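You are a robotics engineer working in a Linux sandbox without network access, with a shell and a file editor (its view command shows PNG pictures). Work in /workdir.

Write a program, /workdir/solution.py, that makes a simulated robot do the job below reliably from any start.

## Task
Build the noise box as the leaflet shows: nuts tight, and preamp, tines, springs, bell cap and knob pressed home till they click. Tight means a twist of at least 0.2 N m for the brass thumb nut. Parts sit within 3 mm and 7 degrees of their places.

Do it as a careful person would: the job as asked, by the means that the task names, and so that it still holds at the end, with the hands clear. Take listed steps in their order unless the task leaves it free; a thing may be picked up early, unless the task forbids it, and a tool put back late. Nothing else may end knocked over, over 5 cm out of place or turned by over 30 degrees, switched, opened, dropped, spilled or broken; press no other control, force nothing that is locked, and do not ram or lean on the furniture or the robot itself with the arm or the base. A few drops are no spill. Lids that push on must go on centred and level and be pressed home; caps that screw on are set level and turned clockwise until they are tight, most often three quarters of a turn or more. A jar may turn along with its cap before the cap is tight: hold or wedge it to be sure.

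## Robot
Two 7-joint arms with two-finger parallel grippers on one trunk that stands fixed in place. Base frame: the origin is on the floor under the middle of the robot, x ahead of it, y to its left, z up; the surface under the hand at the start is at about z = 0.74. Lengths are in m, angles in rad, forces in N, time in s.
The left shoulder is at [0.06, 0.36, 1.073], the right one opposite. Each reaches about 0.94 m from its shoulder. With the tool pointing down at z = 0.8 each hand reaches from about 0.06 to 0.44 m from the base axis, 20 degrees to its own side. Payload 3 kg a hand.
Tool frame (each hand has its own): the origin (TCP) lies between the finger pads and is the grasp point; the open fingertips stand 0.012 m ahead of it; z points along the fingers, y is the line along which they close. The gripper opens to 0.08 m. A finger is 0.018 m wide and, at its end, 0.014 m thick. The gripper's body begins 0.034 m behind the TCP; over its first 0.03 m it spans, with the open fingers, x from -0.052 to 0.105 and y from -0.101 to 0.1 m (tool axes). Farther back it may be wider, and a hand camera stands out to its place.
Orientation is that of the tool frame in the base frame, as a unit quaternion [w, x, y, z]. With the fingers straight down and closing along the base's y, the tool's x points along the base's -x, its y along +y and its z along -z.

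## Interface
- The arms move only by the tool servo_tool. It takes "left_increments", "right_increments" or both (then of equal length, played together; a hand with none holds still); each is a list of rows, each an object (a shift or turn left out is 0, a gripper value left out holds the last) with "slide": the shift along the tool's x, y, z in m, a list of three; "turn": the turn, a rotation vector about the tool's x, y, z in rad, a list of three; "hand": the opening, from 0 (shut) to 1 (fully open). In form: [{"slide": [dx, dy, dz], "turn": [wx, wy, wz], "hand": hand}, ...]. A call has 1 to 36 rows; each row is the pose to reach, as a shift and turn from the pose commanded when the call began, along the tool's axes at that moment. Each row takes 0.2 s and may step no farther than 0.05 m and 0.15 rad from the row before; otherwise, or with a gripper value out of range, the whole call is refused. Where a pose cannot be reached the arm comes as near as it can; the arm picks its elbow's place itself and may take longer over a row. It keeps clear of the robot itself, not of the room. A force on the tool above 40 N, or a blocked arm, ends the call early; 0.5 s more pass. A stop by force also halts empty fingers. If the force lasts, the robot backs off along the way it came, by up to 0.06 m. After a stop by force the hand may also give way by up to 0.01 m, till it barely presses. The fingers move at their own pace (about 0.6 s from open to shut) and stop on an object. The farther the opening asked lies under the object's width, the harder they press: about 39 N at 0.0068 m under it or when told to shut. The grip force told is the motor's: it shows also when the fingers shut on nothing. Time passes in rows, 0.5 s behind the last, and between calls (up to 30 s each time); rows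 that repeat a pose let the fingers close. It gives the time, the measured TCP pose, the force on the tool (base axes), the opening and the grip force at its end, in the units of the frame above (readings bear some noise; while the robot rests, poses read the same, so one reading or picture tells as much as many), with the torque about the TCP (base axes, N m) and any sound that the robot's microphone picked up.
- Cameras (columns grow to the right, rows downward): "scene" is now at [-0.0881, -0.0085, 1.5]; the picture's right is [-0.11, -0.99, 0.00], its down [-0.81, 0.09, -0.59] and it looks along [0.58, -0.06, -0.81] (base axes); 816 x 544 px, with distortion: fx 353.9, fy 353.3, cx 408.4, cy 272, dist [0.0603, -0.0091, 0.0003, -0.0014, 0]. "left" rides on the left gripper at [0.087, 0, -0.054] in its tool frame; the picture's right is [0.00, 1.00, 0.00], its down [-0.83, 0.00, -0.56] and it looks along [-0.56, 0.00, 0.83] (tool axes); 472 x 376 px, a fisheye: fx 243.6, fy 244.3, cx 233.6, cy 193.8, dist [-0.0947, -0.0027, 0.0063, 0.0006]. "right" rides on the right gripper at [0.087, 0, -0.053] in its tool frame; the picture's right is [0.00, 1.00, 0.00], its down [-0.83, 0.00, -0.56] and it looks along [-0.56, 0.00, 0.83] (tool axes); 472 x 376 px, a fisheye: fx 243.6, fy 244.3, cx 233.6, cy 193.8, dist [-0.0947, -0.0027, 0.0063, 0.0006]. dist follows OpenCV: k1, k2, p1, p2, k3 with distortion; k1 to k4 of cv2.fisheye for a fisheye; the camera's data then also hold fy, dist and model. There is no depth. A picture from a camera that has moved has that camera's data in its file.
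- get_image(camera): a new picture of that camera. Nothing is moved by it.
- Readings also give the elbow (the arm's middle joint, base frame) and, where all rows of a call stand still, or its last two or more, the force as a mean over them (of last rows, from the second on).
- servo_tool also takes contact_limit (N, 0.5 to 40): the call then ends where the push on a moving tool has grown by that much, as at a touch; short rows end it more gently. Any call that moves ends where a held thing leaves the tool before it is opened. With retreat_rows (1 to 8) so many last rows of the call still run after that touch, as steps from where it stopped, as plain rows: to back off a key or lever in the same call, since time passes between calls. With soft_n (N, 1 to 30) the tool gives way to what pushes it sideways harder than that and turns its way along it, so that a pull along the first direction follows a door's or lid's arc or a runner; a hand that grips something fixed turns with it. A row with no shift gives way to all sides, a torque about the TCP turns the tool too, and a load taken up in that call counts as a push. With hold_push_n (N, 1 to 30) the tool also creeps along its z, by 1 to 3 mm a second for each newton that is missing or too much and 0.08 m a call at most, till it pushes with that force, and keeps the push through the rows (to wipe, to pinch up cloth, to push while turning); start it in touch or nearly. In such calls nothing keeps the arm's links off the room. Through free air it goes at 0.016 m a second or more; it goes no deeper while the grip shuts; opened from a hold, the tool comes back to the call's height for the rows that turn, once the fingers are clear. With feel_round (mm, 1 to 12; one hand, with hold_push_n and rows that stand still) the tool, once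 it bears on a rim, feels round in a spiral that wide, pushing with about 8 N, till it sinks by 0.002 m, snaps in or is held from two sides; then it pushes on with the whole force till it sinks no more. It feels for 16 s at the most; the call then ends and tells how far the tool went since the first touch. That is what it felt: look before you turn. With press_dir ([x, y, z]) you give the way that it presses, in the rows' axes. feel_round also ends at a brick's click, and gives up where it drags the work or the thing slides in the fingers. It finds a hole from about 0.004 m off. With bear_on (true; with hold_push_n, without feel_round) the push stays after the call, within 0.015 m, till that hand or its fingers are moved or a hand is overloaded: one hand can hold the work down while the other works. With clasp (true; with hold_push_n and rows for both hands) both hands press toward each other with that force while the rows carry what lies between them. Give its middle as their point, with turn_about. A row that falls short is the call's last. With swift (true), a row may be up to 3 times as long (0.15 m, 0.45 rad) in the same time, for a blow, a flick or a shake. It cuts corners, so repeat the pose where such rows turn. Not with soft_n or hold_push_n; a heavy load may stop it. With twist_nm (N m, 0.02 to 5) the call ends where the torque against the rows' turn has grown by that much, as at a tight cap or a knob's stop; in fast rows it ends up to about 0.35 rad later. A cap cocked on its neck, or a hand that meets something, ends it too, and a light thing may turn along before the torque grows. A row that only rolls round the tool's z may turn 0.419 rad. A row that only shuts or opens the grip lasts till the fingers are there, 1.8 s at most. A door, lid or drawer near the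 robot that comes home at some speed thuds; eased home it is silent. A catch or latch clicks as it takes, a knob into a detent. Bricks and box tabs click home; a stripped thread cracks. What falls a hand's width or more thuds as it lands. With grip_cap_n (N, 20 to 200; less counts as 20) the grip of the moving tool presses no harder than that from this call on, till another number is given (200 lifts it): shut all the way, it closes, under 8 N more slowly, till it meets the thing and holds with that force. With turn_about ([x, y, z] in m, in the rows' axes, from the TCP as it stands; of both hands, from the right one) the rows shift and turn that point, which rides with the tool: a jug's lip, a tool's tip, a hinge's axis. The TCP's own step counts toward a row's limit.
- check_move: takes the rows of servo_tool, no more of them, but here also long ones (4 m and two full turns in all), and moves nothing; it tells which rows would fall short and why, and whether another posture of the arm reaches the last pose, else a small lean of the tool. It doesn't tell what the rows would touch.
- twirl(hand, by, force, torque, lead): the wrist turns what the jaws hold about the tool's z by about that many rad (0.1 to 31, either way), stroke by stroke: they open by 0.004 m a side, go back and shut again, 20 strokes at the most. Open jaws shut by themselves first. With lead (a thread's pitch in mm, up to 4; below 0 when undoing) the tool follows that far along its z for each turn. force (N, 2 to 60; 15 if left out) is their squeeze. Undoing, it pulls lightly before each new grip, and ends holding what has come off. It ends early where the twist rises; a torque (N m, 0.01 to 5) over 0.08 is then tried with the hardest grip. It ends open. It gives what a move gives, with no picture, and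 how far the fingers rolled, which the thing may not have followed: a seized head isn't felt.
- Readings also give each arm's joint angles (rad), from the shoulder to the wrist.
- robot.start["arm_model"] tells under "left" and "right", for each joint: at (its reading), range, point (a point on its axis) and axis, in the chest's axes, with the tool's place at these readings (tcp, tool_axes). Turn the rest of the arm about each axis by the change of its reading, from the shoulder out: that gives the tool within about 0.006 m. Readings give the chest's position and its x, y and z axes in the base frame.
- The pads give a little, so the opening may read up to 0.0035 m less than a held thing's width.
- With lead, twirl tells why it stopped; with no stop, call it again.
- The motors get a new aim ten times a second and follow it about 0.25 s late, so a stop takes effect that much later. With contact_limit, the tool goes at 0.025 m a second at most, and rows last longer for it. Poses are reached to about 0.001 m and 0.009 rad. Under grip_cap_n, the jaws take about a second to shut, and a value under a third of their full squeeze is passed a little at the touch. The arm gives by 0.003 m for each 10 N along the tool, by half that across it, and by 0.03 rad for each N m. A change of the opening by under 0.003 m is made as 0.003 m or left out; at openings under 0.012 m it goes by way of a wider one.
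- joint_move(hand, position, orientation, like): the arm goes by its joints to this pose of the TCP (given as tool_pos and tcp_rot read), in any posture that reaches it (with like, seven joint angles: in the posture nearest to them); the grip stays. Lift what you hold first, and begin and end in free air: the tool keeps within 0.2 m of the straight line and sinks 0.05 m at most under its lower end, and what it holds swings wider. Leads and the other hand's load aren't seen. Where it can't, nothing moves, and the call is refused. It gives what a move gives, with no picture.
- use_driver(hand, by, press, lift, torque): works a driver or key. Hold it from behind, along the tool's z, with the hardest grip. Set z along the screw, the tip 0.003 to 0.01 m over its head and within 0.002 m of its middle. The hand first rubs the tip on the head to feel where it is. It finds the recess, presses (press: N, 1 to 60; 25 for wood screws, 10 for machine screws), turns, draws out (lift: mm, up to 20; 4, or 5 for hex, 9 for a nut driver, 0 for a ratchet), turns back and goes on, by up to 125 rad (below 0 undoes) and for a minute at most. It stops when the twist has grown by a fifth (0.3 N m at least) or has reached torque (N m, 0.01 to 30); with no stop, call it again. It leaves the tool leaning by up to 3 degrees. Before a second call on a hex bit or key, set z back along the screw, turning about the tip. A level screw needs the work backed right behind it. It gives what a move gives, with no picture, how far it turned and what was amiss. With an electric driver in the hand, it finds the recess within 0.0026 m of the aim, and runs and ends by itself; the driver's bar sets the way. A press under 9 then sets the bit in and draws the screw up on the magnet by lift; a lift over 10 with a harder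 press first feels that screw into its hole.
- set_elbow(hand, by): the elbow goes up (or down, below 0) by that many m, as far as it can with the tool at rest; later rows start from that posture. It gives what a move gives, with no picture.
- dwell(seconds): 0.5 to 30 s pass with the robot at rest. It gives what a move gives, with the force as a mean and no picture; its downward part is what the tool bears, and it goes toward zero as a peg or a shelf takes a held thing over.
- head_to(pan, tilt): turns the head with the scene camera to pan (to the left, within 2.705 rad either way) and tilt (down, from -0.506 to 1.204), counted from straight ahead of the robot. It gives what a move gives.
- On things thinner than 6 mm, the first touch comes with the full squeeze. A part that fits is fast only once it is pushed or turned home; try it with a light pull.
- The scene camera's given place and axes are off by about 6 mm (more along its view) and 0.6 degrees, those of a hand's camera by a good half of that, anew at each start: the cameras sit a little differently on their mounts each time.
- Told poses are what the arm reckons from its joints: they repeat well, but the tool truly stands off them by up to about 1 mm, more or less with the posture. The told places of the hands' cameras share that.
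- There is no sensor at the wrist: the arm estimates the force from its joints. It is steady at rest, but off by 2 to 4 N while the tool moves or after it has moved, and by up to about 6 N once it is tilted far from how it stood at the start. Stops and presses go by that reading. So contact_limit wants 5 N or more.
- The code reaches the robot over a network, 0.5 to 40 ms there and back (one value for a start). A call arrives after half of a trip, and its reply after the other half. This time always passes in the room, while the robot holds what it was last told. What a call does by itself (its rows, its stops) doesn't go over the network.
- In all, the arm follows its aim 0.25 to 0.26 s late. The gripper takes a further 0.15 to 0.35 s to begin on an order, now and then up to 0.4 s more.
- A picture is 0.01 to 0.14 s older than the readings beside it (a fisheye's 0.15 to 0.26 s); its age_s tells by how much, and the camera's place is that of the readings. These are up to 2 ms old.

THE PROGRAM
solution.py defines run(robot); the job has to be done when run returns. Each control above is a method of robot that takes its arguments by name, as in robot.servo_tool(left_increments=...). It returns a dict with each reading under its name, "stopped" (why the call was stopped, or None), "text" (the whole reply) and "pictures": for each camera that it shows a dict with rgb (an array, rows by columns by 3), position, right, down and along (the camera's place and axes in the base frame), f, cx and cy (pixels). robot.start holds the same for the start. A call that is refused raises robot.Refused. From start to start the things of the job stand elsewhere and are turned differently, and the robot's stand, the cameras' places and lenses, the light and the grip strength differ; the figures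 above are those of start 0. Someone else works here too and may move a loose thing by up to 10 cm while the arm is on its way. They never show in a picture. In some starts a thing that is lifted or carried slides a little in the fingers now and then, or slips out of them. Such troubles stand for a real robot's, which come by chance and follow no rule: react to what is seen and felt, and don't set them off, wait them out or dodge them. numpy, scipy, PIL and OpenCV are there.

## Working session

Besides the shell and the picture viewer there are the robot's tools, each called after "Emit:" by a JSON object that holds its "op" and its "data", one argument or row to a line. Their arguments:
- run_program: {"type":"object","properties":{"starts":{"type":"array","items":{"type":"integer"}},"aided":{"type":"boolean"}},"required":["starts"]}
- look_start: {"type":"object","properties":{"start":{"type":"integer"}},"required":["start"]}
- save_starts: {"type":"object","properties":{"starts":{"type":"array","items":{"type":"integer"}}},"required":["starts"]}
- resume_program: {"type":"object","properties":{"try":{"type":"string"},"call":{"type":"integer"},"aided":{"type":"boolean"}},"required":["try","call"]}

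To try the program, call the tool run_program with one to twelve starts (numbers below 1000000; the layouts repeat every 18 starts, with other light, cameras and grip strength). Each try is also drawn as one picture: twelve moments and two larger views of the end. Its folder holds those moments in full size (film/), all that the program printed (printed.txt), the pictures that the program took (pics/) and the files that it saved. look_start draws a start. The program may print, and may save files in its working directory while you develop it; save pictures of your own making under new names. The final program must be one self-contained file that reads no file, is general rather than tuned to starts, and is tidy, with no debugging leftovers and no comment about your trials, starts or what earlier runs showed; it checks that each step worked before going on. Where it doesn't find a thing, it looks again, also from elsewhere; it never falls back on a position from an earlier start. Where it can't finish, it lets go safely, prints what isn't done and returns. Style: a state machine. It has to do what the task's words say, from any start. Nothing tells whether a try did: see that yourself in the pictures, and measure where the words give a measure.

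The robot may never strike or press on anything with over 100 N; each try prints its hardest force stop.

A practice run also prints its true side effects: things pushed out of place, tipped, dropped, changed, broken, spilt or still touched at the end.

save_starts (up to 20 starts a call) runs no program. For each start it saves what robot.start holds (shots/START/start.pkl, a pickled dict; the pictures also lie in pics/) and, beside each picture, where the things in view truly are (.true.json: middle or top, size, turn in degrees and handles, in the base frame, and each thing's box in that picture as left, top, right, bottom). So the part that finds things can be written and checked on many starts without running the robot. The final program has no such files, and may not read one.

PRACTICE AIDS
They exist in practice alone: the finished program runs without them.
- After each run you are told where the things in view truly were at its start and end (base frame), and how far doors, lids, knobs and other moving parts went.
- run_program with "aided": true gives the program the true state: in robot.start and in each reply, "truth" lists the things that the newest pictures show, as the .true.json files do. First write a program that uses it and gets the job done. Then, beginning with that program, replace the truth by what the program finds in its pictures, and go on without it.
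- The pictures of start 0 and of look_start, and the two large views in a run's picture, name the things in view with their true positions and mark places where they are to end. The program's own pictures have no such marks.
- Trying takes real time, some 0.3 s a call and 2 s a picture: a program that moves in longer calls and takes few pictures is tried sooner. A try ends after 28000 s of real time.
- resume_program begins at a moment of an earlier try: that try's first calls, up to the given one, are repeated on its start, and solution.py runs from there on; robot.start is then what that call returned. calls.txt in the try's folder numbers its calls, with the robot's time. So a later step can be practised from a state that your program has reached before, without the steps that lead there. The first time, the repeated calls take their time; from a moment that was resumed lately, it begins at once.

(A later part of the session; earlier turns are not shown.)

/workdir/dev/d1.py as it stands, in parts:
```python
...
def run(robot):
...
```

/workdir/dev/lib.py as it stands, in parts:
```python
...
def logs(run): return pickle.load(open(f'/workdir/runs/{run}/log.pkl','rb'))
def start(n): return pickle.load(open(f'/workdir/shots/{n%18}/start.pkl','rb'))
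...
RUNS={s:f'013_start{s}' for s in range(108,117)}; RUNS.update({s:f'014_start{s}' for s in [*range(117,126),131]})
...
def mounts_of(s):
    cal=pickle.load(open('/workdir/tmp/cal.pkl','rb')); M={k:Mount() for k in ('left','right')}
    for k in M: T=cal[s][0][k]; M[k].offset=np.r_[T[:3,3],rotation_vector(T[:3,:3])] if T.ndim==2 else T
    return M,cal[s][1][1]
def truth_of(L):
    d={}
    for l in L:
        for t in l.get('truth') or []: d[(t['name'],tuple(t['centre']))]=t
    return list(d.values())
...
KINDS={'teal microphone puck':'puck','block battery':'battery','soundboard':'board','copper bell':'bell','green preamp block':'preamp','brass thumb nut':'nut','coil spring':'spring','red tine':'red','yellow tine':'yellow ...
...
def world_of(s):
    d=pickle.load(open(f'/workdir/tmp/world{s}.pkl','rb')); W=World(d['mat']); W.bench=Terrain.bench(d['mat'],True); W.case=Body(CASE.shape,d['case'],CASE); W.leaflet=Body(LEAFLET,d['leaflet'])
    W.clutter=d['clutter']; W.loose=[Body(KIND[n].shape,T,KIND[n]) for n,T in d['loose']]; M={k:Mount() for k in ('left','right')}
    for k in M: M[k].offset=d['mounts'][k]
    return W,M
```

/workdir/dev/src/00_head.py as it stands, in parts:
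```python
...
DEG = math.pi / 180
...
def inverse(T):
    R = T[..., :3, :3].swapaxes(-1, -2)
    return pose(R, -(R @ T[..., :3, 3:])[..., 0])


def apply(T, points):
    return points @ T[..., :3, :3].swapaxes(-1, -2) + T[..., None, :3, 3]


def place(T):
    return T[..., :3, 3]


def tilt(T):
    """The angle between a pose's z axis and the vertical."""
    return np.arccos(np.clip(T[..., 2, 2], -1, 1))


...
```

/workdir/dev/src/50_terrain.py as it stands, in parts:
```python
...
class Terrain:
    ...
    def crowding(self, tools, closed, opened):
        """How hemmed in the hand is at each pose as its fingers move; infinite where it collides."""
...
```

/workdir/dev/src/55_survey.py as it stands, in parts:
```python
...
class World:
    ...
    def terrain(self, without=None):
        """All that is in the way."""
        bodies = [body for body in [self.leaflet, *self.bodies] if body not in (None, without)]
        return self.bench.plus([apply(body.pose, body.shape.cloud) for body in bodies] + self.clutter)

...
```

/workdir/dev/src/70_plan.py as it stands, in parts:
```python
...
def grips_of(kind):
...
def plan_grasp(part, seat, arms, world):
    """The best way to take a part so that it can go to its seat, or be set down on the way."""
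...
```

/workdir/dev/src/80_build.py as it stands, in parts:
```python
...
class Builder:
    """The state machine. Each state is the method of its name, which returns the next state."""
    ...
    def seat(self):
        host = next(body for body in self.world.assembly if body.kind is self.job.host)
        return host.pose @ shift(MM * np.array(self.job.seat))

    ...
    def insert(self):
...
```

```bash
cd /workdir; cat dev/src/70_plan.py; cat dev/t_plan.py dev/lib.py dev/t_surv.py dev/build.sh
```

```text
# ------------------------------------------------------------------------------------- planning

HOVER, FINGER_GAP = 0.05, 0.011
SPINS = turn(Z, np.arange(24) * 15 * DEG)


@dataclass
class Grips:
    """Ways to hold a part that differ only by a shift: tool poses in its frame, and their costs."""

    tools: np.ndarray
    costs: np.ndarray
    width: float


@dataclass
class Grasp:
    """How an arm is to take a part; relay if it has to be set down and taken again."""

    cost: float
    arm: Arm
    tool: np.ndarray
    q: np.ndarray
    width: float
    relay: bool


@functools.cache
def grips_of(kind):
    families = []
    for hold in kind.holds:
        height, aside = grid(span(hold.low - 6, hold.high + 6, 1.5), [0, -4, 4, -8, 8])
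        line = MM * np.outer(np.arange(hold.low + 0.5, hold.high), Z)
        hand = PALM + finger_solids((hold.width + 5) * MM, (hold.width + 5) * MM)
        near = kind.shape.hull[np.abs(kind.shape.hull[:, 0]) < 0.07]
        for yaw, pitch in itertools.product(hold.yaws, range(-170, 181, 10)):
            if abs(pitch) > 30 and not kind.tumbles:
                continue
            tools = shift(MM * np.stack([aside, 0 * aside, height], 1)) @ tool_down(0.0, pitch * DEG)
            x, _, z = np.moveaxis(apply(inverse(tools), line), -1, 0) / MM
            on_pad = (np.abs(x) < 8) & (z > -7) & (z < 11.5)
            length = on_pad.sum(1)
            costs = (0.07 * (min(len(line), 16) - length).clip(0) + 0.02 * np.abs(aside)
                     + 0.03 * np.abs((x * on_pad).sum(1)) / length.clip(1) + 0.003 * np.abs(z.mean(1) - 3))
            tools = along(Y, hold.offset * MM) @ turn(Z, yaw * DEG) @ tools[length >= 6]
            points = apply(inverse(tools), near)
            clear = np.max([solid.depth(points).max(1) for solid in hand], 0) < -2 * MM
            if clear.any():
                families.append(Grips(tools[clear], costs[length >= 6][clear], hold.width * MM))
    return families


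def spun(kind, T):
    """All the poses that are as good as the given one."""
    return T @ SPINS if kind.round else T[None]


def lean_cost(tools):
    return 0.35 * ((math.pi - tilt(tools)) / (30 * DEG)) ** 2


def set_down_pitch(kind, held):
    """The pitch of the tool at which a held part is best let go on flat ground, and its cost."""
    pitches = np.arange(-55, 56, 2.5) * DEG
    tools = tool_down(0.0, pitches)
    floor = apply(tools @ held, kind.shape.tips)[..., 2].min(1)
    fingers = apply(tools, MM * np.array([[-9, 0, 12], [9, 0, 12]]))[..., 2].min(1)
    clear = np.minimum(fingers - 2.5 * MM, apply(tools, PALM_POINTS)[..., 2].min(1) - 5 * MM) > floor
    lean = tilt(tools @ held) / DEG
    costs = np.select([lean <= kind.tipping, np.abs(lean - 92) < 20], [lean / 50, 3 + np.abs(lean - 90) / 40], 8 + lean / 50)
    costs = np.where(clear, costs + 0.5 * lean_cost(tools), np.inf)
    return pitches[costs.argmin()], costs.min()


def plan_grasp(part, seat, arms, world):
    """The best way to take a part so that it can go to its seat, or be set down on the way."""
    kind, terrain = part.kind, world.terrain(without=part)
    start = part.pose
    if kind.round:
        x, y, _ = (Z if tilt(start) > 3 * DEG else world.mat[:3, 0]) @ start[:3, :3]
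        start = start @ turn(Z, math.atan2(y, x))
    starts, seats = spun(kind, start), spun(kind, seat)
    options = []
    for grips in grips_of(kind):
        tool = grips.tools[grips.costs.argmin()]
        bound = grips.costs.min() + lean_cost(starts @ tool).min()
        direct = lean_cost(seat @ tool)
        options += [(bound + direct + 3 * (direct > 0.4), grips, False), (bound + 1.6, grips, True)]
    best = None
    for bound, grips, relay in sorted(options, key=lambda option: option[0]):
        if bound > (best.cost - 0.25 if best else 7):
            break
        takes = reach_costs(starts, grips, arms, terrain)
        if relay:
            limit = 8 if tilt(start) > 125 * DEG else 3
            after = np.array([set_down_pitch(kind, inverse(tool))[1] for tool in grips.tools])
            afters = [np.where(after < limit, after + 1.6, np.inf)] * len(arms)
        else:
            afters = [costs.min(1) + 3 * (lean_cost(seat @ grips.tools) > 0.4)
                      for costs, _ in reach_costs(seats, grips, arms, terrain)]
        for arm, (costs, q), after in zip(arms, takes, afters):
            costs = costs + (grips.costs + after)[:, None]
            grip, spin = np.unravel_index(costs.argmin(), costs.shape)
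            if costs.min() < (best.cost if best else np.inf):
                best = Grasp(costs.min(), arm, starts[spin] @ grips.tools[grip], q[spin], grips.width, relay)
    return best


def reach_costs(poses, grips, arms, terrain):
    """For each arm, the cost of every grip on a part at every pose, and a posture for each pose."""
    tools = poses @ grips.tools[:, None]
    flat = tools.reshape(-1, 4, 4)
    costs = (terrain.crowding(flat, grips.width, grips.width + FINGER_GAP) + lean_cost(flat)).reshape(tools.shape[:2])
    free = np.flatnonzero(costs.min(0) < np.inf)
    results = []
    for arm in arms:
        q, strain = np.zeros((len(poses), 7)), np.full(len(poses), np.inf)
        if len(free):
            q[free], strain[free] = arm.postures(tools[costs[:, free].argmin(0), free], terrain, HOVER)
        results.append((costs + strain, q))
    return results


def plan_set_down(kind, held, width, arm, world):
    """A tool pose and posture that put a held part on an open patch of the mat."""
    terrain = world.terrain()
    x, y = grid(span(-0.34, 0.34, 0.03), span(-0.11, 0.11, 0.03))
    spots = apply(world.mat, np.stack([x, y, 0 * x], 1))
    costs = 0.7 * gap(spots, place(arm.tool)) + sum(
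        penalty * (terrain.above(spots, margin) < -MM) for margin, penalty in ((24, 9), (40, 1), (56, 0.5), (80, 0.3)))
    spots, costs = spots[np.argsort(costs)[:40]], np.sort(costs)[:40]
    tools = tool_down(np.arange(12) * 30 * DEG, set_down_pitch(kind, held)[0])
    tips = apply(tools @ held, kind.shape.tips)
    foot = tips.mean(1) * [1, 1, 0] + np.outer(tips[..., 2].min(1), Z)
    tools = (shift(spots[:, None] - foot) @ tools).reshape(-1, 4, 4)
    costs = np.repeat(costs, 12) + terrain.crowding(tools, width, width + FINGER_GAP)
    costs += 9 * (terrain.above(apply(tools @ held, kind.shape.tips), 10).min(1) < -MM)
    return arm.best_posture(tools, costs + DICE.random(len(costs)) / 10, terrain, HOVER)


def plan_sweep(nut, arms, world):
    """An arm, its tool pose and posture over a nut, and how far it can turn the nut in one stroke."""
    terrain, options = world.terrain(without=nut), []
    tools = shift(place(nut.pose) * [1, 1, 0] + (world.case.pose[2, 3] + (DECK + 16) * MM) * Z)
    tools = tools @ tool_down(np.arange(12) * 30 * DEG)
    for arm in arms:
        cost, tool, q = arm.best_posture(tools, np.zeros(12), terrain, HOVER)
        rolls = np.arange(arm.kinematics.high[6] - 0.25, arm.kinematics.low[6] + 0.25, -0.1)
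        turned = tool @ turn(Z, q[6] - rolls)
        postures = np.hstack([np.tile(q[:6], (len(rolls), 1)), rolls[:, None]])
        clear = (terrain.crowding(turned, 0.025, 0.035) < 0.5) & (arm.room(postures, terrain, arm.other.parking) > 0)
        for is_clear, run in itertools.groupby(range(len(rolls)), clear.__getitem__):
            run = list(run)
            if is_clear and len(run) > 6 and cost < np.inf:
                sweep = min(rolls[run[0]] - rolls[run[-1]], 4.9)
                options.append((cost + 2 / sweep, arm, turned[run[0]], postures[run[0]], sweep))
    if not options:
        raise Trouble("no room to turn the nut")
    return min(options, key=lambda option: option[0])[1:]


def viewpoints(target, radius, terrain, earlier):
    """Tool poses for a close look at a point from a side that earlier views lack, with costs."""
    yaw, pitch, distance = grid(np.arange(12) * 30 * DEG, np.array([-20, 0, 18, 34]) * DEG, [0.16, 0.2, 0.26])
    sight = np.array([-0.5, 0, 0.866])
    tools = shift(target) @ tool_down(yaw, pitch) @ shift(-EYE - np.outer(distance + 0.6 * radius, sight))
    eyes = place(tools @ shift(EYE))
    costs = 4 * distance + 0.4 * np.abs(pitch - 5 * DEG) + 2.0 * ~terrain.in_sight(eyes, target, radius + 6 * MM)
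    for view in earlier:
        apart = np.arccos(np.clip(unit(eyes - target) @ unit(place(view.pose) - target), -1, 1))
        costs += 1.5 * np.maximum(1 - apart / (50 * DEG), 0)
    return tools, np.where(terrain.above(apply(tools, HAND_HULL), 24).min(1) > 0.02, costs, np.inf)


def overhead(point, terrain):
    """Tool poses with the camera at a point and looking nearly straight down, with costs."""
    yaw, pitch, rise = grid(np.array([0, -20, 20, -45, 45, -90, 90, 180]) * DEG, np.array([15, 25, 34]) * DEG,
                            [0, 0.04, 0.08])
    tools = shift(point + np.outer(rise, Z)) @ tool_down(yaw, pitch) @ shift(-EYE)
    costs = 0.2 * np.abs(np.sin(yaw / 2)) + np.abs(pitch - 25 * DEG) + 8 * rise
    return tools, np.where(terrain.above(apply(tools, HAND_HULL), 24).min(1) > 0.02, costs, np.inf)
from lib import *
import time
class R:
    class Refused(Exception): pass
    def __init__(s,n): s.start=start(n)
for s in [int(a) for a in sys.argv[1:]]:
    W,M=world_of(s); B=Builder(R(s)); B.world=W; line=[]; t0=time.time()
    for a in B.arms: a.q=a.parking
    while B.jobs:
        job=B.job; parts=sorted([b for b in W.loose if b.kind is job.kind],key=lambda b:tilt(b.pose))
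        txt=job.kind.name.split()[-1][:3]
        if parts:
            p=parts[0]; g=plan_grasp(p,B.seat,B.arms,W); W.loose.remove(p)
            if g is None: txt+=' NONE t%.0f %s'%(tilt(p.pose)/DEG,p.centre.round(2))
            else:
                h=inverse(g.tool)@p.pose; txt+=' %s%.1f'%(g.arm.side[0],g.cost)
                if g.cost>1.2: txt+='(t%.0f l%.0f/%.0f)'%(tilt(p.pose)/DEG,180-tilt(g.tool)/DEG,180-tilt(h)/DEG)
                if g.relay:
                    g.arm.tool=g.tool; c,T,q=plan_set_down(p.kind,h,g.width,g.arm,W); txt+='relay%.1f'%c
            if job.kind is BOARD: W.clutter.append(W.footprint(p))
        else: txt+=' -'
        b=Body(job.kind.shape,B.seat,job.kind); W.fitted.append(b)
        if job.kind is NUT:
            try: a,T,q,sw=plan_sweep(b,B.arms,W); txt+='s%s%.1f'%(a.side[0],sw)
            except Trouble: txt+='NOSWEEP'
            b.pose=b.pose@along(Z,-0.006)
        line.append(txt); B.jobs.pop(0)
    print(s,'%.0fs'%(time.time()-t0),'|'.join(line),flush=True)
# loads the program's sources as a module for offline work
import sys,types,glob,pickle,os
def load(extra=()):
    m=types.ModuleType('sol'); sys.modules['sol']=m
    for f in sorted(glob.glob('/workdir/dev/src/*.py'))+list(extra):
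        exec(compile(open(f).read(),f,'exec'),m.__dict__)
    return m
sol=load(); globals().update({k:v for k,v in sol.__dict__.items() if not k.startswith('__')})
np.set_printoptions(precision=3,suppress=True,linewidth=170)
def logs(run): return pickle.load(open(f'/workdir/runs/{run}/log.pkl','rb'))
def start(n): return pickle.load(open(f'/workdir/shots/{n%18}/start.pkl','rb'))
def save(name,rgb): cv2.imwrite('/workdir/tmp/'+name,np.ascontiguousarray(np.clip(rgb,0,255).astype(np.uint8)[...,::-1]))
def tile(ims,c,name):
    ims=list(ims); h=max(i.shape[0] for i in ims); w=max(i.shape[1] for i in ims)
    ims=[np.pad(i,((0,h-i.shape[0]),(0,w-i.shape[1]),(0,0))) for i in ims]
    while len(ims)%c: ims.append(ims[0]*0)
    save(name,np.vstack([np.hstack(ims[k:k+c]) for k in range(0,len(ims),c)]))
def big(im,f): return cv2.resize(np.ascontiguousarray(im),None,fx=f,fy=f,interpolation=cv2.INTER_CUBIC)
RUNS={s:f'013_start{s}' for s in range(108,117)}; RUNS.update({s:f'014_start{s}' for s in [*range(117,126),131]})
def overlay(view,bodies,f=2,others=(),box=None):
    im=big(np.clip(view.image,0,255).astype(np.uint8),f).copy()
    for b in bodies:
        p,a,s=edge_samples(b,view,others)
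        if len(p):
            for u,v in (view.project(apply(b.pose,p))+0.5)*f-0.5: cv2.circle(im,(int(round(u*16)),int(round(v*16))),14,(255,0,255),-1,cv2.LINE_AA,4)
    if box is not None:
        c,r=box; u,v=(view.project(c[None])[0]*f).astype(int); im=np.pad(im,((r,r),(r,r),(0,0))); u=np.clip(u,0,im.shape[1]-2*r); v=np.clip(v,0,im.shape[0]-2*r); im=im[v:v+2*r,u:u+2*r]
    return im[::-1,::-1]
def views_of(L,mounts,tag=None,side=None):
    return [View(l['picture'],mounts[l['side']],l['tool'],l['opening']) for l in L if l['side']!='scene' and (tag is None or l['tag'] in tag) and (side is None or l['side']==side)]
def mounts_of(s):
    cal=pickle.load(open('/workdir/tmp/cal.pkl','rb')); M={k:Mount() for k in ('left','right')}
    for k in M: T=cal[s][0][k]; M[k].offset=np.r_[T[:3,3],rotation_vector(T[:3,:3])] if T.ndim==2 else T
    return M,cal[s][1][1]
def truth_of(L):
    d={}
    for l in L:
        for t in l.get('truth') or []: d[(t['name'],tuple(t['centre']))]=t
    return list(d.values())
def closeups(L,M):
    # (truth entry, views) for each close-up pair
    T=sorted(L[-1]['truth'] if L[-1]['tag']=='start' else truth_of(L),key=lambda t:t['centre'][1]); out=[]; i=0
    C=[l for l in L if l['tag'] not in ('survey','calib','leaflet','parked','start')]
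    while i+1<len(C):
        a,b=C[i],C[i+1]
        if a['tag']==b['tag'] and abs(gap(place(a['tool']),place(b['tool']))-0.13)<0.015 and np.abs(a['tool'][:3,:3]-b['tool'][:3,:3]).max()<0.03:
            V=views_of([a,b],M); ray=V[0].told[:3,2]; mid=(place(V[0].told)+place(V[1].told))/2
            t=min((t for t in T if t['name']==a['tag']),key=lambda t:-unit(np.array(t['centre'])-mid)@ray); out.append((t,V)); i+=2
        else: i+=1
    return out
KINDS={'teal microphone puck':'puck','block battery':'battery','soundboard':'board','copper bell':'bell','green preamp block':'preamp','brass thumb nut':'nut','coil spring':'spring','red tine':'red','yellow tine':'yellow','orange tine':'orange','green tine':'green'}
KIND={k.name:k for k in LOOSE}
def world_of(s):
    d=pickle.load(open(f'/workdir/tmp/world{s}.pkl','rb')); W=World(d['mat']); W.bench=Terrain.bench(d['mat'],True); W.case=Body(CASE.shape,d['case'],CASE); W.leaflet=Body(LEAFLET,d['leaflet'])
    W.clutter=d['clutter']; W.loose=[Body(KIND[n].shape,T,KIND[n]) for n,T in d['loose']]; M={k:Mount() for k in ('left','right')}
    for k in M: M[k].offset=d['mounts'][k]
    return W,M
from lib import *
import time
SS=[int(a) for a in sys.argv[1:]] or RUNS
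for s in SS:
    L=logs(RUNS[s]); M0,C=mounts_of(s); T=truth_of(L); t0=time.time()
    sv=View(L[-1]['picture'],Mount()); mat=Chart([sv],shift([0,0,.749]),(0.1,1.0),(-0.9,0.7)).mat()
    if mat is None: print(s,'no mat'); continue
    W=World(mat); M={k:Mount() for k in M0}; V=[]; txt=''
    for side in M:
        v=views_of(L,M,('survey',),side); c=W.find_case(v)
        if c is None: print(s,'no case'); continue
        txt+=' c%s'%((place(c.pose)-place(C))*1e3).round(0); c.pose=shift([*c.pose[:2,3],0.749 if W.case is None else W.case.pose[2,3]])@turn(Z,heading(c.pose))
        cv=views_of(L,M,('calib',),side); q=calibrate(c,best_views(c.centre,v,[],1)+cv,.5 if W.case is None else .1); W.case=c
        txt+=' %.2f %s dm%s'%(q,((place(c.pose)-place(C))*1e3).round(1),((M[side].offset-M0[side].offset)[:3]*1e3).round(1)); V+=v+cv[:1]
    W.explore(V); r=lambda T:'%s %.1f'%((place(inverse(C)@T)*1e3).round(0)[:2],heading(inverse(C)@T)/DEG)
    line=['%d %.0fs mat %s leaf %s %s'%(s,time.time()-t0,r(W.mat),r(W.leaflet.pose),W.leaflet.merit.round(1))]
    for kind in LOOSE:
        txt='MISSING'*W.missing(kind)
        for b in W.loose:
            if b.kind is not kind: continue
            tt=[t for t in T if kind.name.split()[-1] in t['name'] and (kind.name.split()[-1]!='tine' or kind.name==t['name']) and kind is not CAP]
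            txt+=' %.1f'%b.merit*bool(b.merit<1.5)
            if tt:
                t=min(tt,key=lambda t:gap(t['centre'],b.centre)); e=gap(t['centre'],b.centre)*1e3; a=tilt(b.pose)/DEG-t['tilt']
                if e>4 or abs(a)>6: txt+='(!%.0fmm %.0f/%.0f)'%(e,tilt(b.pose)/DEG,t['tilt'])
                if kind.lettering and abs((heading(b.pose)/DEG-t['yaw']+180)%360-180)>8: txt+='(yaw %.0f/%.0f)'%(heading(b.pose)/DEG,t['yaw'])
            elif tilt(b.pose)>8*DEG: txt+='(t%.0f)'%(tilt(b.pose)/DEG)
        if txt: line.append(kind.name.split()[-1][:4].replace('tine','t')+txt)
    print('    ','|'.join(line),flush=True)
    pickle.dump(dict(mounts={k:m.offset for k,m in M.items()},mat=W.mat,case=W.case.pose,leaflet=W.leaflet.pose,clutter=W.clutter,loose=[(b.kind.name,b.pose) for b in W.loose]),open(f'../tmp/world{s}.pkl','wb'))
#!/bin/bash
# usage: dev/build.sh [extra files]  -> solution.py
cd /workdir; cat dev/src/*.py "$@" > solution.py
```

```bash
cd /workdir; cat dev/src/80_build.py; cat dev/fake.py
```

```text
# -------------------------------------------------------------------------------- state machine

@dataclass
class Job:
    """One part to fit: where it sits on its host, in millimetres, and how it goes on.

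    It first meets the host entry over its seat, and is in its hole once it is lower than inside.
    """

    kind: Kind
    host: Kind
    seat: tuple
    entry: float
    inside: float
    clicks: bool = False


THREAD = 6.0
JOBS = [Job(BATTERY, CASE, (*BATTERY_FRAME, FLOOR), 5, 2.5),
        Job(PREAMP, CASE, (*PREAMP_FRAME, FLOOR), 5, 8, clicks=True),
        Job(PUCK, CASE, (*PUCK_FRAME, FLOOR), 5, 2.5),
        Job(BOARD, CASE, (0, 0, DECK), 22, 19),
        *[Job(NUT, CASE, (*STUDS[k], DECK + THREAD), 11, 7) for k in (0, 3, 2, 1)],
        *[Job(SPRING, BOARD, (*peg, 2), 9.5, 7, clicks=True) for peg in PEGS],
        *[Job(tine, BOARD, (*hole, 3.5), 14.5, 11, clicks=True) for tine, hole in zip(TINE, HOLES)],
        Job(BELL, BOARD, (*POST, 10), 13, 9),
        Job(KNOB, BOARD, (*SHAFT, 1), 10, 7.5, clicks=True),
        Job(CAP, BOARD, (*POST, 28), 9, 6.5, clicks=True)]


class State(Enum):
    SURVEY = auto()
    CHOOSE = auto()
    SEARCH = auto()
    LOCATE = auto()
    PICK = auto()
    CARRY = auto()
    SET_DOWN = auto()
    ALIGN = auto()
    INSERT = auto()
    VERIFY = auto()
    TIGHTEN = auto()
    RECOVER = auto()
    FINISH = auto()
    DONE = auto()


class Builder:
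    """The state machine. Each state is the method of its name, which returns the next state."""

    PATIENCE = 14
    STATIONS = [(-0.42, -0.11), (-0.42, 0.09), (-0.21, 0.09), (-0.21, -0.11), (0.0, -0.11),
                (0.0, 0.09), (0.21, 0.09), (0.42, 0.09), (0.42, -0.11), (0.21, -0.11)]

    def __init__(self, robot):
        self.robot = robot
        self.arms = left, right = Arm(robot, "left"), Arm(robot, "right")
        left.other, right.other = right, left
        self.arm, self.world, self.jobs = left, None, list(JOBS)
        self.part = self.held = self.width = None
        self.surveyed, self.setbacks, self.misses = False, 0, 0
        self.last_seen, self.shunned, self.mirages = None, [], []

    def run(self):
        state = State.SURVEY
        while state is not State.DONE:
            try:
                state = getattr(self, state.name.lower())()
            except (Trouble, self.robot.Refused) as trouble:
                print(f"{self.job.kind.name}, {state.name.lower()}: {trouble}")
                self.setbacks += 1
                state = State.RECOVER if self.setbacks <= self.PATIENCE else State.FINISH

    @property
    def job(self):
        return self.jobs[0]

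    @property
    def seat(self):
        host = next(body for body in self.world.assembly if body.kind is self.job.host)
        return host.pose @ shift(MM * np.array(self.job.seat))

    @property
    def height_left(self):
        """How far the held part is over its seat."""
        return (self.arm.tool @ self.held)[2, 3] - self.seat[2, 3]

    def visit(self, tools, costs, arms=None):
        """Takes a picture from the best of some tool poses, or returns None if none is in reach."""
        terrain = self.world.terrain()
        options = [(*arm.best_posture(tools, costs, terrain), arm) for arm in arms or self.arms]
        cost, _, q, arm = min(options, key=lambda option: option[0])
        if cost == np.inf:
            return None
        self.arm = arm
        arm.travel(q, terrain)
        return arm.look()

    def look_down(self, x, y, arms=None):
        return self.visit(*overhead(place(self.world.mat @ shift([x, y, 0.28])), self.world.terrain()), arms)

    def look_closely(self, body, earlier=()):
        """Two more pictures of a body, from different sides."""
        views, terrain = list(earlier), self.world.terrain()
        for _ in range(2):
            views.append(self.visit(*viewpoints(body.centre, body.shape.radius, terrain, views)))
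            if views[-1] is None:
                raise Trouble("no way to look at it")
        return views[-2:]

    # ---- finding things

    def survey(self):
        self.world, views = World(self.find_mat()), []
        for arm, stations in zip(self.arms, (self.STATIONS[:5], self.STATIONS[:4:-1])):
            seen = [view for view in (self.look_down(x, y, [arm]) for x, y in stations) if view]
            views += seen + self.calibrate_camera(arm, seen)
        self.world.explore(views)
        self.surveyed, self.setbacks = True, 0
        return State.CHOOSE

    def find_mat(self):
        picture = self.robot.start["pictures"]["scene"]
        for pan, tilt_down in ((0.0, 0.95), (-0.35, 0.95), (0.35, 0.95), (0.0, 0.7), (0.0, 1.15)):
            level = along(Z, TABLE + MAT_THICKNESS)
            mat = Chart([View(picture, Mount())], level, (0.1, 1.0), (-0.9, 0.7)).mat()
            if mat is not None:
                return mat
            self.robot.head_to(pan=pan, tilt=tilt_down)
            picture = self.robot.get_image(camera="scene")["pictures"]["scene"]
        raise Trouble("the mat is not in sight")

    def calibrate_camera(self, arm, seen):
        """Looks at the case with the hand turned various ways, to learn how the camera sits."""
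        known, terrain = self.world.case, self.world.terrain()
        case = self.world.find_case(seen)
        if case is None:
            raise Trouble("the case is not in sight")
        height = TABLE + MAT_THICKNESS if known is None else known.pose[2, 3]
        case.pose = shift([*case.pose[:2, 3], height]) @ turn(Z, heading(case.pose))
        if case.pose[:3, 0] @ self.world.mat[:3, 0] < 0:
            raise Trouble("the case seems to be turned round")
        views, over = best_views(case.centre, seen, [], 1), shift(place(case.pose) + 0.165 * Z)
        for yaw, pitch in ((0, 0), (0.7, 0), (1.5, 0), (-0.7, 0), (-1.5, 0), (0, 0.45), (0, -0.25)):
            tools = along(X, 0.12 * pitch) @ over @ tool_down(np.array([yaw]), pitch)
            views.append(self.visit(tools, np.zeros(1), [arm]))
        views = [view for view in views if view]
        if len(views) < 5 or calibrate(case, views, 0.5 if known is None else 0.1) < 0.5:
            raise Trouble(f"the {arm.side} camera does not agree with itself")
        self.world.case = case
        return views[1:2]

    def choose(self):
        """Picks out the part for the next job: one that lies level and has given no trouble."""
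        if not self.jobs:
            return State.FINISH
        parts = [body for body in self.world.loose if body.kind is self.job.kind]
        if not parts:
            return State.SEARCH
        self.part = min(parts, key=lambda body: self.shunned.count(body) + tilt(body.pose) / 2)
        return State.LOCATE

    def search(self):
        """Looks all over the bench for a part, beginning where it was last seen."""
        world, kind, views = self.world, self.job.kind, []
        stations = self.STATIONS + DICE.uniform(-0.04, 0.04, (len(self.STATIONS), 2))
        if self.last_seen is not None:
            last = apply(inverse(world.mat), self.last_seen[None])[0, :2]
            stations = [last + [0.03, 0], last - [0.05, 0.04], *stations[np.argsort(gap(stations, last))]]
        for x, y in stations:
            view = self.look_down(x, y)
            if view is not None:
                views.append(view)
                world.track([view])
            if len(views) > 1:
                world.find([kind], views[-4:], world.ground(), self.mirages + world.lookalikes())
            if any(body.kind is kind for body in world.loose):
                return State.CHOOSE
        self.mirages, self.setbacks = [], self.setbacks + 3
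        raise Trouble("it is nowhere in sight")

    def locate(self):
        """Measures the part from close by, and checks that its neighbours are where they were."""
        world, part, views = self.world, self.part, []
        self.last_seen = part.centre
        for _ in range(2):
            views += self.look_closely(part, views)
            others = [body for body in world.bodies if body is not part]
            finder = Finder(part.kind, world.ground(), views, others)
            found, merit = finder.locate(place(part.pose @ along(Z, part.kind.height * MM)), [part.pose])
            if not 0.9 < merit < 1.4:
                break
        if merit < PLAUSIBLE:
            world.loose.remove(part)
            self.mirages.append(part)
            world.find([part.kind], views, world.ground(), self.mirages + world.lookalikes())
            raise Trouble("it is not where it was")
        part.pose = found.pose
        world.review(part, views)
        return State.PICK

    # ---- handling things

    def pick(self):
        world, part = self.world, self.part
        self.shunned.append(part)
        grasp = plan_grasp(part, self.seat, self.arms, world)
        if grasp is None:
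            raise Trouble("no way to take it")
        arm = self.arm = grasp.arm
        terrain, held = world.terrain(), inverse(grasp.tool) @ part.pose
        self.hover(grasp.tool, grasp.q, terrain, opening=grasp.width + FINGER_GAP)
        level = tilt(part.pose) < DEG
        spread = leeway([1.5, 1.5, 0.15 if level else 0.4], [0.05, 0.05, 0.01 if part.kind.round else 1] if level else 1.5)
        seen = Body(part.shape, part.pose)
        if refine(seen, [arm.look()], spread, shift(part.centre), world.bodies_but(part), (4, 3, 2, 1.5)) < 0.3:
            raise Trouble("it has moved")
        part.pose = seen.pose
        tool = part.pose @ inverse(held)
        arm.go(along(Z, 0.03) @ tool)
        arm.go(tool, step=5 * MM, contact_limit=9)
        arm.grip(0.0, grip_cap_n=200)
        if not -4.5 * MM < arm.opening - grasp.width < 2 * MM or arm.opening < 2 * MM:
            arm.grip(grasp.width + FINGER_GAP)
            raise Trouble("the fingers missed it")
        self.take(held, grasp.width)
        arm.rise(0.03, step=0.01)
        self.check_hold()
        if part.kind is BOARD:
            world.clutter.append(world.footprint(part))
        self.setbacks += grasp.relay
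        return State.SET_DOWN if grasp.relay else State.CARRY

    def hover(self, tool, q, terrain, height=HOVER, opening=None):
        """Brings the tool over a pose that a posture near q reaches."""
        goal = along(Z, height) @ tool
        self.arm.travel(self.arm.kinematics.solve(goal[None], q[None], False, 10)[0][0], terrain)
        if opening is not None:
            self.arm.grip(opening)

    def take(self, held, width):
        self.world.loose.remove(self.part)
        self.held, self.width, self.misses = held, width, 0
        self.arm.load, self.arm.clicked = apply(held, self.part.shape.tips), False

    def let_go(self):
        """Opens the fingers and draws them clear; the part counts as loose where it was left."""
        self.part.pose = self.arm.tool @ self.held
        self.arm.grip(self.width + FINGER_GAP - 2 * MM)
        self.held, self.arm.load = None, self.arm.load[:0]
        self.world.loose.append(self.part)
        self.arm.rise(HOVER, step=0.012)

    def check_hold(self):
        self.last_seen = place(self.arm.tool)
        if self.arm.opening < max(self.width - 6 * MM, 2 * MM):
            self.held, self.arm.load = None, self.arm.load[:0]
            raise Trouble("it slipped out of the fingers")

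    def carry(self):
        self.check_hold()
        terrain, tools = self.world.terrain(), spun(self.job.kind, self.seat) @ inverse(self.held)
        costs = terrain.crowding(tools, self.width, self.width + FINGER_GAP - 2 * MM)
        cost, tool, q = self.arm.best_posture(tools, costs, terrain, HOVER)
        if cost == np.inf:
            return State.SET_DOWN
        self.hover(tool, q, terrain, (self.job.entry + 12) * MM)
        self.check_hold()
        return State.ALIGN

    def set_down(self):
        self.check_hold()
        cost, tool, q = plan_set_down(self.job.kind, self.held, self.width, self.arm, self.world)
        if cost == np.inf:
            raise Trouble("no place to set it down")
        self.hover(tool, q, self.world.terrain(), 0.02)
        self.check_hold()
        self.arm.lower(0.022)
        self.let_go()
        return State.LOCATE

    # ---- fitting things

    def sight(self, touching=False):
        """Measures the host, and the part in the fingers, in one picture."""
        arm, view = self.arm, self.arm.look()
        self.check_hold()
        self.part.pose = arm.tool @ self.held
        if self.world.track([view], [self.part]) < 0.3:
            raise Trouble("the box is not where it was")
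        fit_in_hand(self.part, view, touching)
        self.held = inverse(arm.tool) @ self.part.pose

    def tool_over_seat(self, height):
        seat = self.seat
        if self.job.kind.round:
            seat = seat @ turn(Z, heading(inverse(seat) @ self.arm.tool @ self.held))
        return along(Z, height * MM) @ seat @ inverse(self.held)

    def align(self):
        for _ in range(3):
            self.sight()
            off = gap(place(self.arm.tool @ self.held)[:2], place(self.seat)[:2])
            if off < 1.5 * MM and tilt(self.arm.tool @ self.held) < 2 * DEG:
                break
            self.arm.go(self.tool_over_seat(self.job.entry + 12), step=0.01)
        return State.INSERT

    def insert(self):
        arm, job = self.arm, self.job
        for step in (4 * MM, 2 * MM):
            arm.go(self.tool_over_seat(job.entry + 3), step=step)
        arm.lower(self.height_left + 3 * MM)
        if self.height_left > job.inside * MM and self.misses % 2 and job.kind is not BELL:
            arm.press(10, feel_round=2.5)
        if self.height_left < job.inside * MM:
            for force in (22, 30) if job.clicks else (14,):
                if not arm.clicked and (job.clicks or self.height_left > 1.5 * MM):
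                    arm.press(force)
        self.check_hold()
        if arm.clicked if job.clicks else self.height_left < 2.5 * MM:
            self.let_go()
            return State.VERIFY
        self.misses += 1
        if self.height_left > (job.entry - 3) * MM:
            self.held = inverse(arm.tool) @ along(Z, job.entry * MM - self.height_left) @ arm.tool @ self.held
            self.sight(touching=True)
        arm.rise((job.entry + 3) * MM - self.height_left, step=3 * MM)
        if self.misses < 4:
            return State.INSERT
        raise Trouble("it does not go in")

    def verify(self):
        """Checks that the part sits in its place now that it is let go."""
        if not self.arm.clicked and not self.sits(0.0):
            raise Trouble("it does not sit in its place")
        self.part.pose = self.seat
        self.world.loose.remove(self.part)
        self.world.fitted.append(self.part)
        return State.TIGHTEN if self.job.kind is NUT else self.next_job()

    def sits(self, depth):
        """Whether pictures show the part on its seat, or by depth under it."""
        views = [self.arm.look()]
        for _ in range(2):
            self.world.track(views)
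            seat = self.seat @ along(Z, -depth)
            body = Body(self.part.shape, seat)
            share = refine(body, views, leeway([0.7, 0.7, 3], [2, 2, 1]), others=self.world.bodies_but(self.part))
            off = inverse(seat) @ body.pose
            if share > 0.4 and gap(place(off), 0) < 2.2 * MM and tilt(off) < 5 * DEG:
                return True
            views = self.look_closely(body)
        return False

    def tighten(self):
        arm, tool, q, sweep = plan_sweep(self.part, self.arms, self.world)
        self.arm, loose, turned = arm, 0.035, 0.0
        self.hover(tool, q, self.world.terrain(), opening=loose)
        self.world.track([arm.look()])
        arm.go(pose(tool[:3, :3], place(self.seat) + (16 - THREAD) * MM * Z), step=5 * MM, contact_limit=9)
        start, tight = arm.q[6], False
        while not tight and turned < 55:
            arm.roll(sweep, 0.0, twist_nm=0.25, grip_cap_n=20)
            if arm.opening < 0.02:
                raise Trouble("the fingers missed the nut")
            stiff, turned = bool(arm.stopped), turned + start - arm.q[6]
            arm.roll(arm.q[6] - start + 0.3 * stiff, loose)
            if stiff:
                arm.read(self.robot.twirl(hand=arm.side, by=0.6, lead=1.0, torque=0.35))
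                tight, turned = "rose to the torque" in arm.stopped, turned + 0.6
                if not tight:
                    arm.roll(arm.q[6] - start, loose)
        arm.rise(HOVER, step=0.012)
        if not tight or not self.sits(THREAD * MM):
            raise Trouble("the nut is not tight")
        self.part.pose = self.seat @ along(Z, -THREAD * MM)
        return self.next_job()

    def next_job(self):
        self.jobs.pop(0)
        self.part = self.last_seen = None
        self.setbacks, self.shunned, self.mirages = 0, [], []
        return State.CHOOSE

    # ---- getting out of trouble

    def recover(self):
        if self.held is not None:
            self.check_hold()
        elif self.arm.opening < 0.03:
            self.arm.grip(self.arm.opening + FINGER_GAP)
        if self.arm.tool[2, 3] < TABLE + 0.2:
            self.arm.back_out()
        if not self.surveyed:
            return State.SURVEY
        if self.held is not None:
            return State.SET_DOWN if self.misses >= 4 and self.job.kind.tipping > 0 else State.CARRY
        return State.TIGHTEN if self.part in self.world.fitted else State.CHOOSE

    def finish(self):
        """Puts down what is still held, takes the hands clear and tells what is not done."""
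        steps = [self.set_down] * (self.held is not None)
        steps += [lambda arm=arm: arm.park(self.world.terrain()) for arm in self.arms if self.world]
        for step in steps:
            try:
                step()
            except (Trouble, self.robot.Refused) as trouble:
                print(f"finishing: {trouble}")
        print("Not done: " + ", ".join(job.kind.name for job in self.jobs) if self.jobs else "The noise box is built.")
        return State.DONE


def run(robot):
    Builder(robot).run()
# kinematic stand-in for the robot: catches coding errors before a real try
import pickle,sys,time
import numpy as np
class Fake:
    class Refused(Exception): pass
    def __init__(s,S,n):
        s.S=S; s.start=pickle.load(open(f'/workdir/shots/{n}/start.pkl','rb')); s.state=dict(s.start); s.n=0
        import json,glob
        tr={}
        for f in sorted(glob.glob(f'/workdir/shots/{n}/pics/*.true.json')):
            j=json.load(open(f)); j=j if isinstance(j,list) else next(v for v in j.values() if isinstance(v,list))
            for t in j: tr[(t['name'],tuple(t['centre']))]=t
        s.start['truth']=list(tr.values()); s.K={k:S['Kinematics'](s.start,k) for k in ('left','right')}
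    def put(s,side,q):
        from scipy.spatial.transform import Rotation
        T=s.K[side].forward(np.array([q]))[0][0]; x,y,z,w=Rotation.from_matrix(T[:3,:3]).as_quat(); s.n+=1
        s.state.update({side+'_tool_pos':list(T[:3,3]),side+'_tcp_rot':[w,x,y,z],side+'_joint angles':list(q),'stopped':None}); return dict(s.state)
    def joint_move(s,hand,position,orientation,like): return s.put(hand,like)
    def get_image(s,camera): return dict(pictures={camera:s.start['pictures'][camera]})
    def servo_tool(s,**kw):
        side='left' if 'left_increments' in kw else 'right'; r=kw[side+'_increments'][-1]; S=s.S; q=np.array([s.state[side+'_joint angles']])
        T=s.K[side].forward(q)[0]@S['pose'](S['rotation'](r.get('turn',[0,0,0])),r.get('slide',[0,0,0]))
        if 'hand' in r: s.state[side+'_opening']=r['hand']*0.08
        return s.put(side,s.K[side].solve(T,q,False)[0][0])
if __name__=='__main__':
    S={'__name__':'sol'}; import types; sys.modules['sol']=types.ModuleType('sol'); exec(compile(open('/workdir/solution.py').read(),'/workdir/solution.py','exec'),S)
    for n in sys.argv[1:]:
        t=time.time(); f=Fake(S,n); S['run'](f); print('start',n,'moves',f.n,'%.1fs'%(time.time()-t))
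```

View /workdir/start0/pics/000_scene.png

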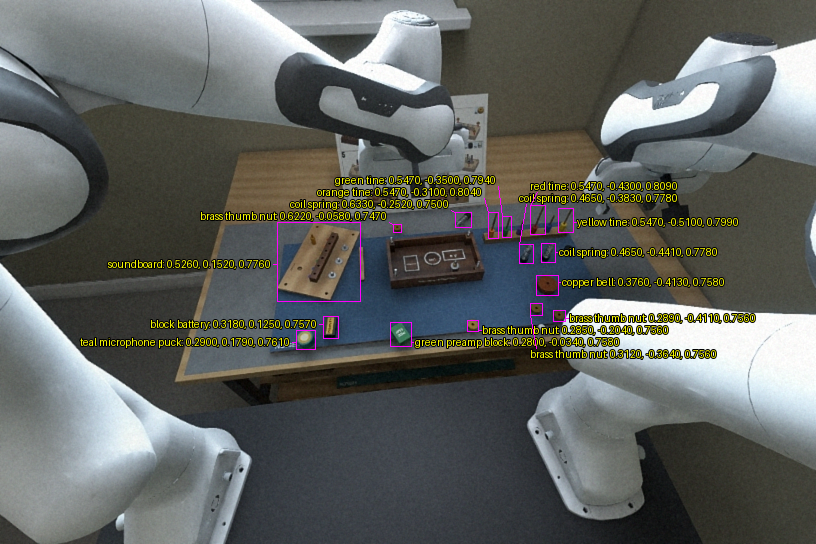

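```bash
cd /workdir; ls tmp/world*; cat dev/t_dbg.py | head -30; python3 - <<'E'
import sys; sys.path.insert(0,'dev')
from lib import *
for s in sorted(RUNS):
    L=logs(RUNS[s]); T=truth_of(L); M,C=mounts_of(s)
    print(s,' '.join('%s(%.0f,%.0f,%.0f|%.0f)'%(KINDS.get(t['name'],t['name'])[:4],*(apply(inverse(C),np.array([t['centre']]))[0]*1e3),t['tilt']) for t in T if t['tilt']>4))
E
```

```text
tmp/world108.pkl
tmp/world109.pkl
tmp/world110.pkl
tmp/world112.pkl
tmp/world114.pkl
tmp/world116.pkl
tmp/world117.pkl
tmp/world118.pkl
tmp/world119.pkl
tmp/world120.pkl
tmp/world121.pkl
tmp/world122.pkl
tmp/world123.pkl
tmp/world124.pkl
tmp/world125.pkl
tmp/world131.pkl
from lib import *
ims=[]
for a in sys.argv[1:]:
    s,n=a.split(':'); s=int(s); L=logs(RUNS[s]); W,M=world_of(s); V=views_of(L,M,('survey',))+[views_of(L,M,('calib',),k)[0] for k in M]; kind=[k for k in LOOSE if n in k.name][0]
    W.loose=[b for b in W.loose if LOOSE.index(b.kind)<LOOSE.index(kind)]; ch=W.chart(V,W.bench); txt=[]; row=[]
    for seed in ch.spot(kind,[W.leaflet,W.case,*W.loose],kind.count+3):
        near=best_views(seed,V,W.bodies)
        if not near: txt.append('noview'); continue
        F=Finder(kind,W.bench,near,W.bodies); b,m=F.locate(seed); txt.append('%s %.2f odd %.2f t%.0f'%((apply(inverse(W.mat),seed[None])[0,:2]*1e3).round(0),m,F.oddness(b.pose[None])[0],tilt(b.pose)/DEG))
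        f=3 if b.shape.radius<.05 else 0.6; row.append(np.vstack([overlay(v,[b],f,box=(b.centre,70)) for v in (near+near)[:2]]))
    print(a,' | '.join(txt)); ims+=(row+[row[0]*0]*7)[:min(7,kind.count+3)]
tile(ims,10,'a.png')
108 spri(113,151,1|92)
109 nut(-264,-210,2|52) nut(166,122,-1|19) spri(443,85,-2|92)
110 nut(66,-218,2|90) spri(434,70,-2|92)
111 nut(-64,-213,2|43) nut(92,-216,-0|17) nut(167,-215,-0|19) spri(384,-108,10|92)
112 puck(-101,-217,7|20) spri(304,-242,-1|94)
113 boar(-356,7,29|7) prea(-56,-209,8|20) nut(25,-215,-0|18) spri(104,-187,10|92)
114 batt(-107,-216,5|40) boar(-318,73,28|5) spri(-55,129,6|103)
115 bell(420,-112,7|12) nut(-250,-215,2|16) spri(415,107,2|92)
116 puck(127,-221,10|19) nut(91,122,2|19) spri(61,177,2|92)
117 bell(-87,-212,8|18) prea(-357,-215,7|15) nut(132,-219,4|90) spri(411,147,1|92)
118 batt(-36,-212,5|17) bell(266,-215,5|19) prea(-292,-218,4|14) nut(152,-218,-2|16) spri(-63,159,-2|92)
119 puck(-296,-217,7|18) bell(408,-99,6|17) nut(223,-216,2|49) spri(370,-202,8|93)
120 prea(-212,-213,7|19) nut(333,-218,1|42) spri(283,-158,10|92)
121 bell(245,-221,5|14) spri(373,-18,10|92)
122 spri(392,144,1|92)
123 boar(-363,8,28|10) nut(-125,-216,-0|16) spri(306,-133,10|92)
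124 batt(-301,-220,3|27) bell(121,-223,4|13) spri(-132,159,-1|91)
125 boar(-368,38,28|7) nut(-248,-215,-0|16) nut(84,-213,2|49) spri(379,-9,9|92)
131 boar(-355,7,30|7) prea(-56,-209,8|20) nut(25,-215,0|18) spri(104,-187,10|92)
```

```bash
cd /workdir/dev; export OMP_NUM_THREADS=1 OPENBLAS_NUM_THREADS=1; cat > t_p2.py <<'E'
from lib import *
import time,cProfile,pstats
class R:
    class Refused(Exception): pass
    def __init__(s,n): s.start=start(n)
W,M=world_of(108); B=Builder(R(108)); B.world=W
for a in B.arms: a.q=a.parking
t=time.time()
for k in LOOSE: print(k.name,len(grips_of(k)),sum(len(g.tools) for g in grips_of(k)),end='; ')
print(time.time()-t)
p=[b for b in W.loose if b.kind is BATTERY][0]; ter=W.terrain(without=p); seat=B.seat
for g in grips_of(BATTERY):
    tl=seat@g.tools; l=180-tilt(tl[0])/DEG
    if l<21:
        c=ter.crowding(tl,g.width,g.width+FINGER_GAP); print(round(l),len(c),np.isfinite(c).sum(),c.min(),g.costs[c.argmin()],place(g.tools[c.argmin()])*1e3)
sp=[b for b in W.loose if b.kind is SPRING]; print([(tilt(b.pose)/DEG,b.centre) for b in sp])
cProfile.run('g=plan_grasp(p,seat,B.arms,W)','/tmp/prof'); pstats.Stats('/tmp/prof').sort_stats('cumtime').print_stats(14)
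E
python3 t_p2.py | cut -c1-170
```

```text
soundboard 14 258; bell 36 2164; preamp 144 9956; microphone puck 36 2920; battery 72 4570; red tine 26 1966; orange tine 27 1997; yellow tine 28 2056; green tine 29 2114
20 73 5 1.1 0.8471887598547214 [-4.    0.   21.55]
10 71 6 1.1 0.8904846197823364 [-4.    0.   21.55]
0 48 6 0.7 0.7858 [ 4.   0.  20.1]
10 71 6 0.7 0.7014912584369918 [ 0.    0.   21.55]
20 73 0 inf 0.992949862206348 [ 4.   0.  -3.1]
20 73 0 inf 0.992949862206348 [ 4.  -0.  -3.1]
10 71 6 0.7 0.7014912584369918 [ 0.    0.   21.55]
0 48 6 0.7 0.7858 [ 4.  -0.  20.1]
10 71 6 1.1 0.8904846197823364 [-4.    0.   21.55]
20 73 5 1.1 0.8471887598547214 [-4.    0.   21.55]
[(np.float64(0.017442555102846063), array([ 0.465, -0.385,  0.779])), (np.float64(0.027329421101014953), array([ 0.465, -0.444,  0.779])), (np.float64(90.52770843201624),
Sun Dec 27 09:55:50 2026    /tmp/prof

         1157467 function calls in 5.016 seconds

   Ordered by: cumulative time
   List reduced from 208 to 14 due to restriction <14>

   ncalls  tottime  percall  cumtime  percall filename:lineno(function)
        1    0.000    0.000    5.017    5.017 {built-in method builtins.exec}
        1    0.000    0.000    5.016    5.016 <string>:1(<module>)
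        1    0.010    0.010    5.016    5.016 /workdir/dev/src/70_plan.py:77(plan_grasp)
       42    0.006    0.000    2.996    0.071 /workdir/dev/src/70_plan.py:111(reach_costs)
       70    0.008    0.000    2.182    0.031 /workdir/dev/src/60_arm.py:99(postures)
      944    0.109    0.000    1.939    0.002 /workdir/dev/src/70_plan.py:64(set_down_pitch)
      140    0.200    0.001    1.890    0.014 /workdir/dev/src/10_kin.py:64(solve)
     3217    1.450    0.000    1.453    0.000 /workdir/dev/src/00_head.py:81(apply)
     2800    0.522    0.000    0.841    0.000 /workdir/dev/src/10_kin.py:24(forward)
       42    0.016    0.000    0.801    0.019 /workdir/dev/src/50_terrain.py:53(crowding)
      476    0.157    0.000    0.465    0.001 /workdir/dev/src/50_terrain.py:37(above)
     2310    0.142    0.000    0.453    0.000 /workdir/dev/src/00_head.py:44(rotation_vector)
      498    0.004    0.000    0.268    0.001 /workdir/dev/src/50_terrain.py:33(cells)
```

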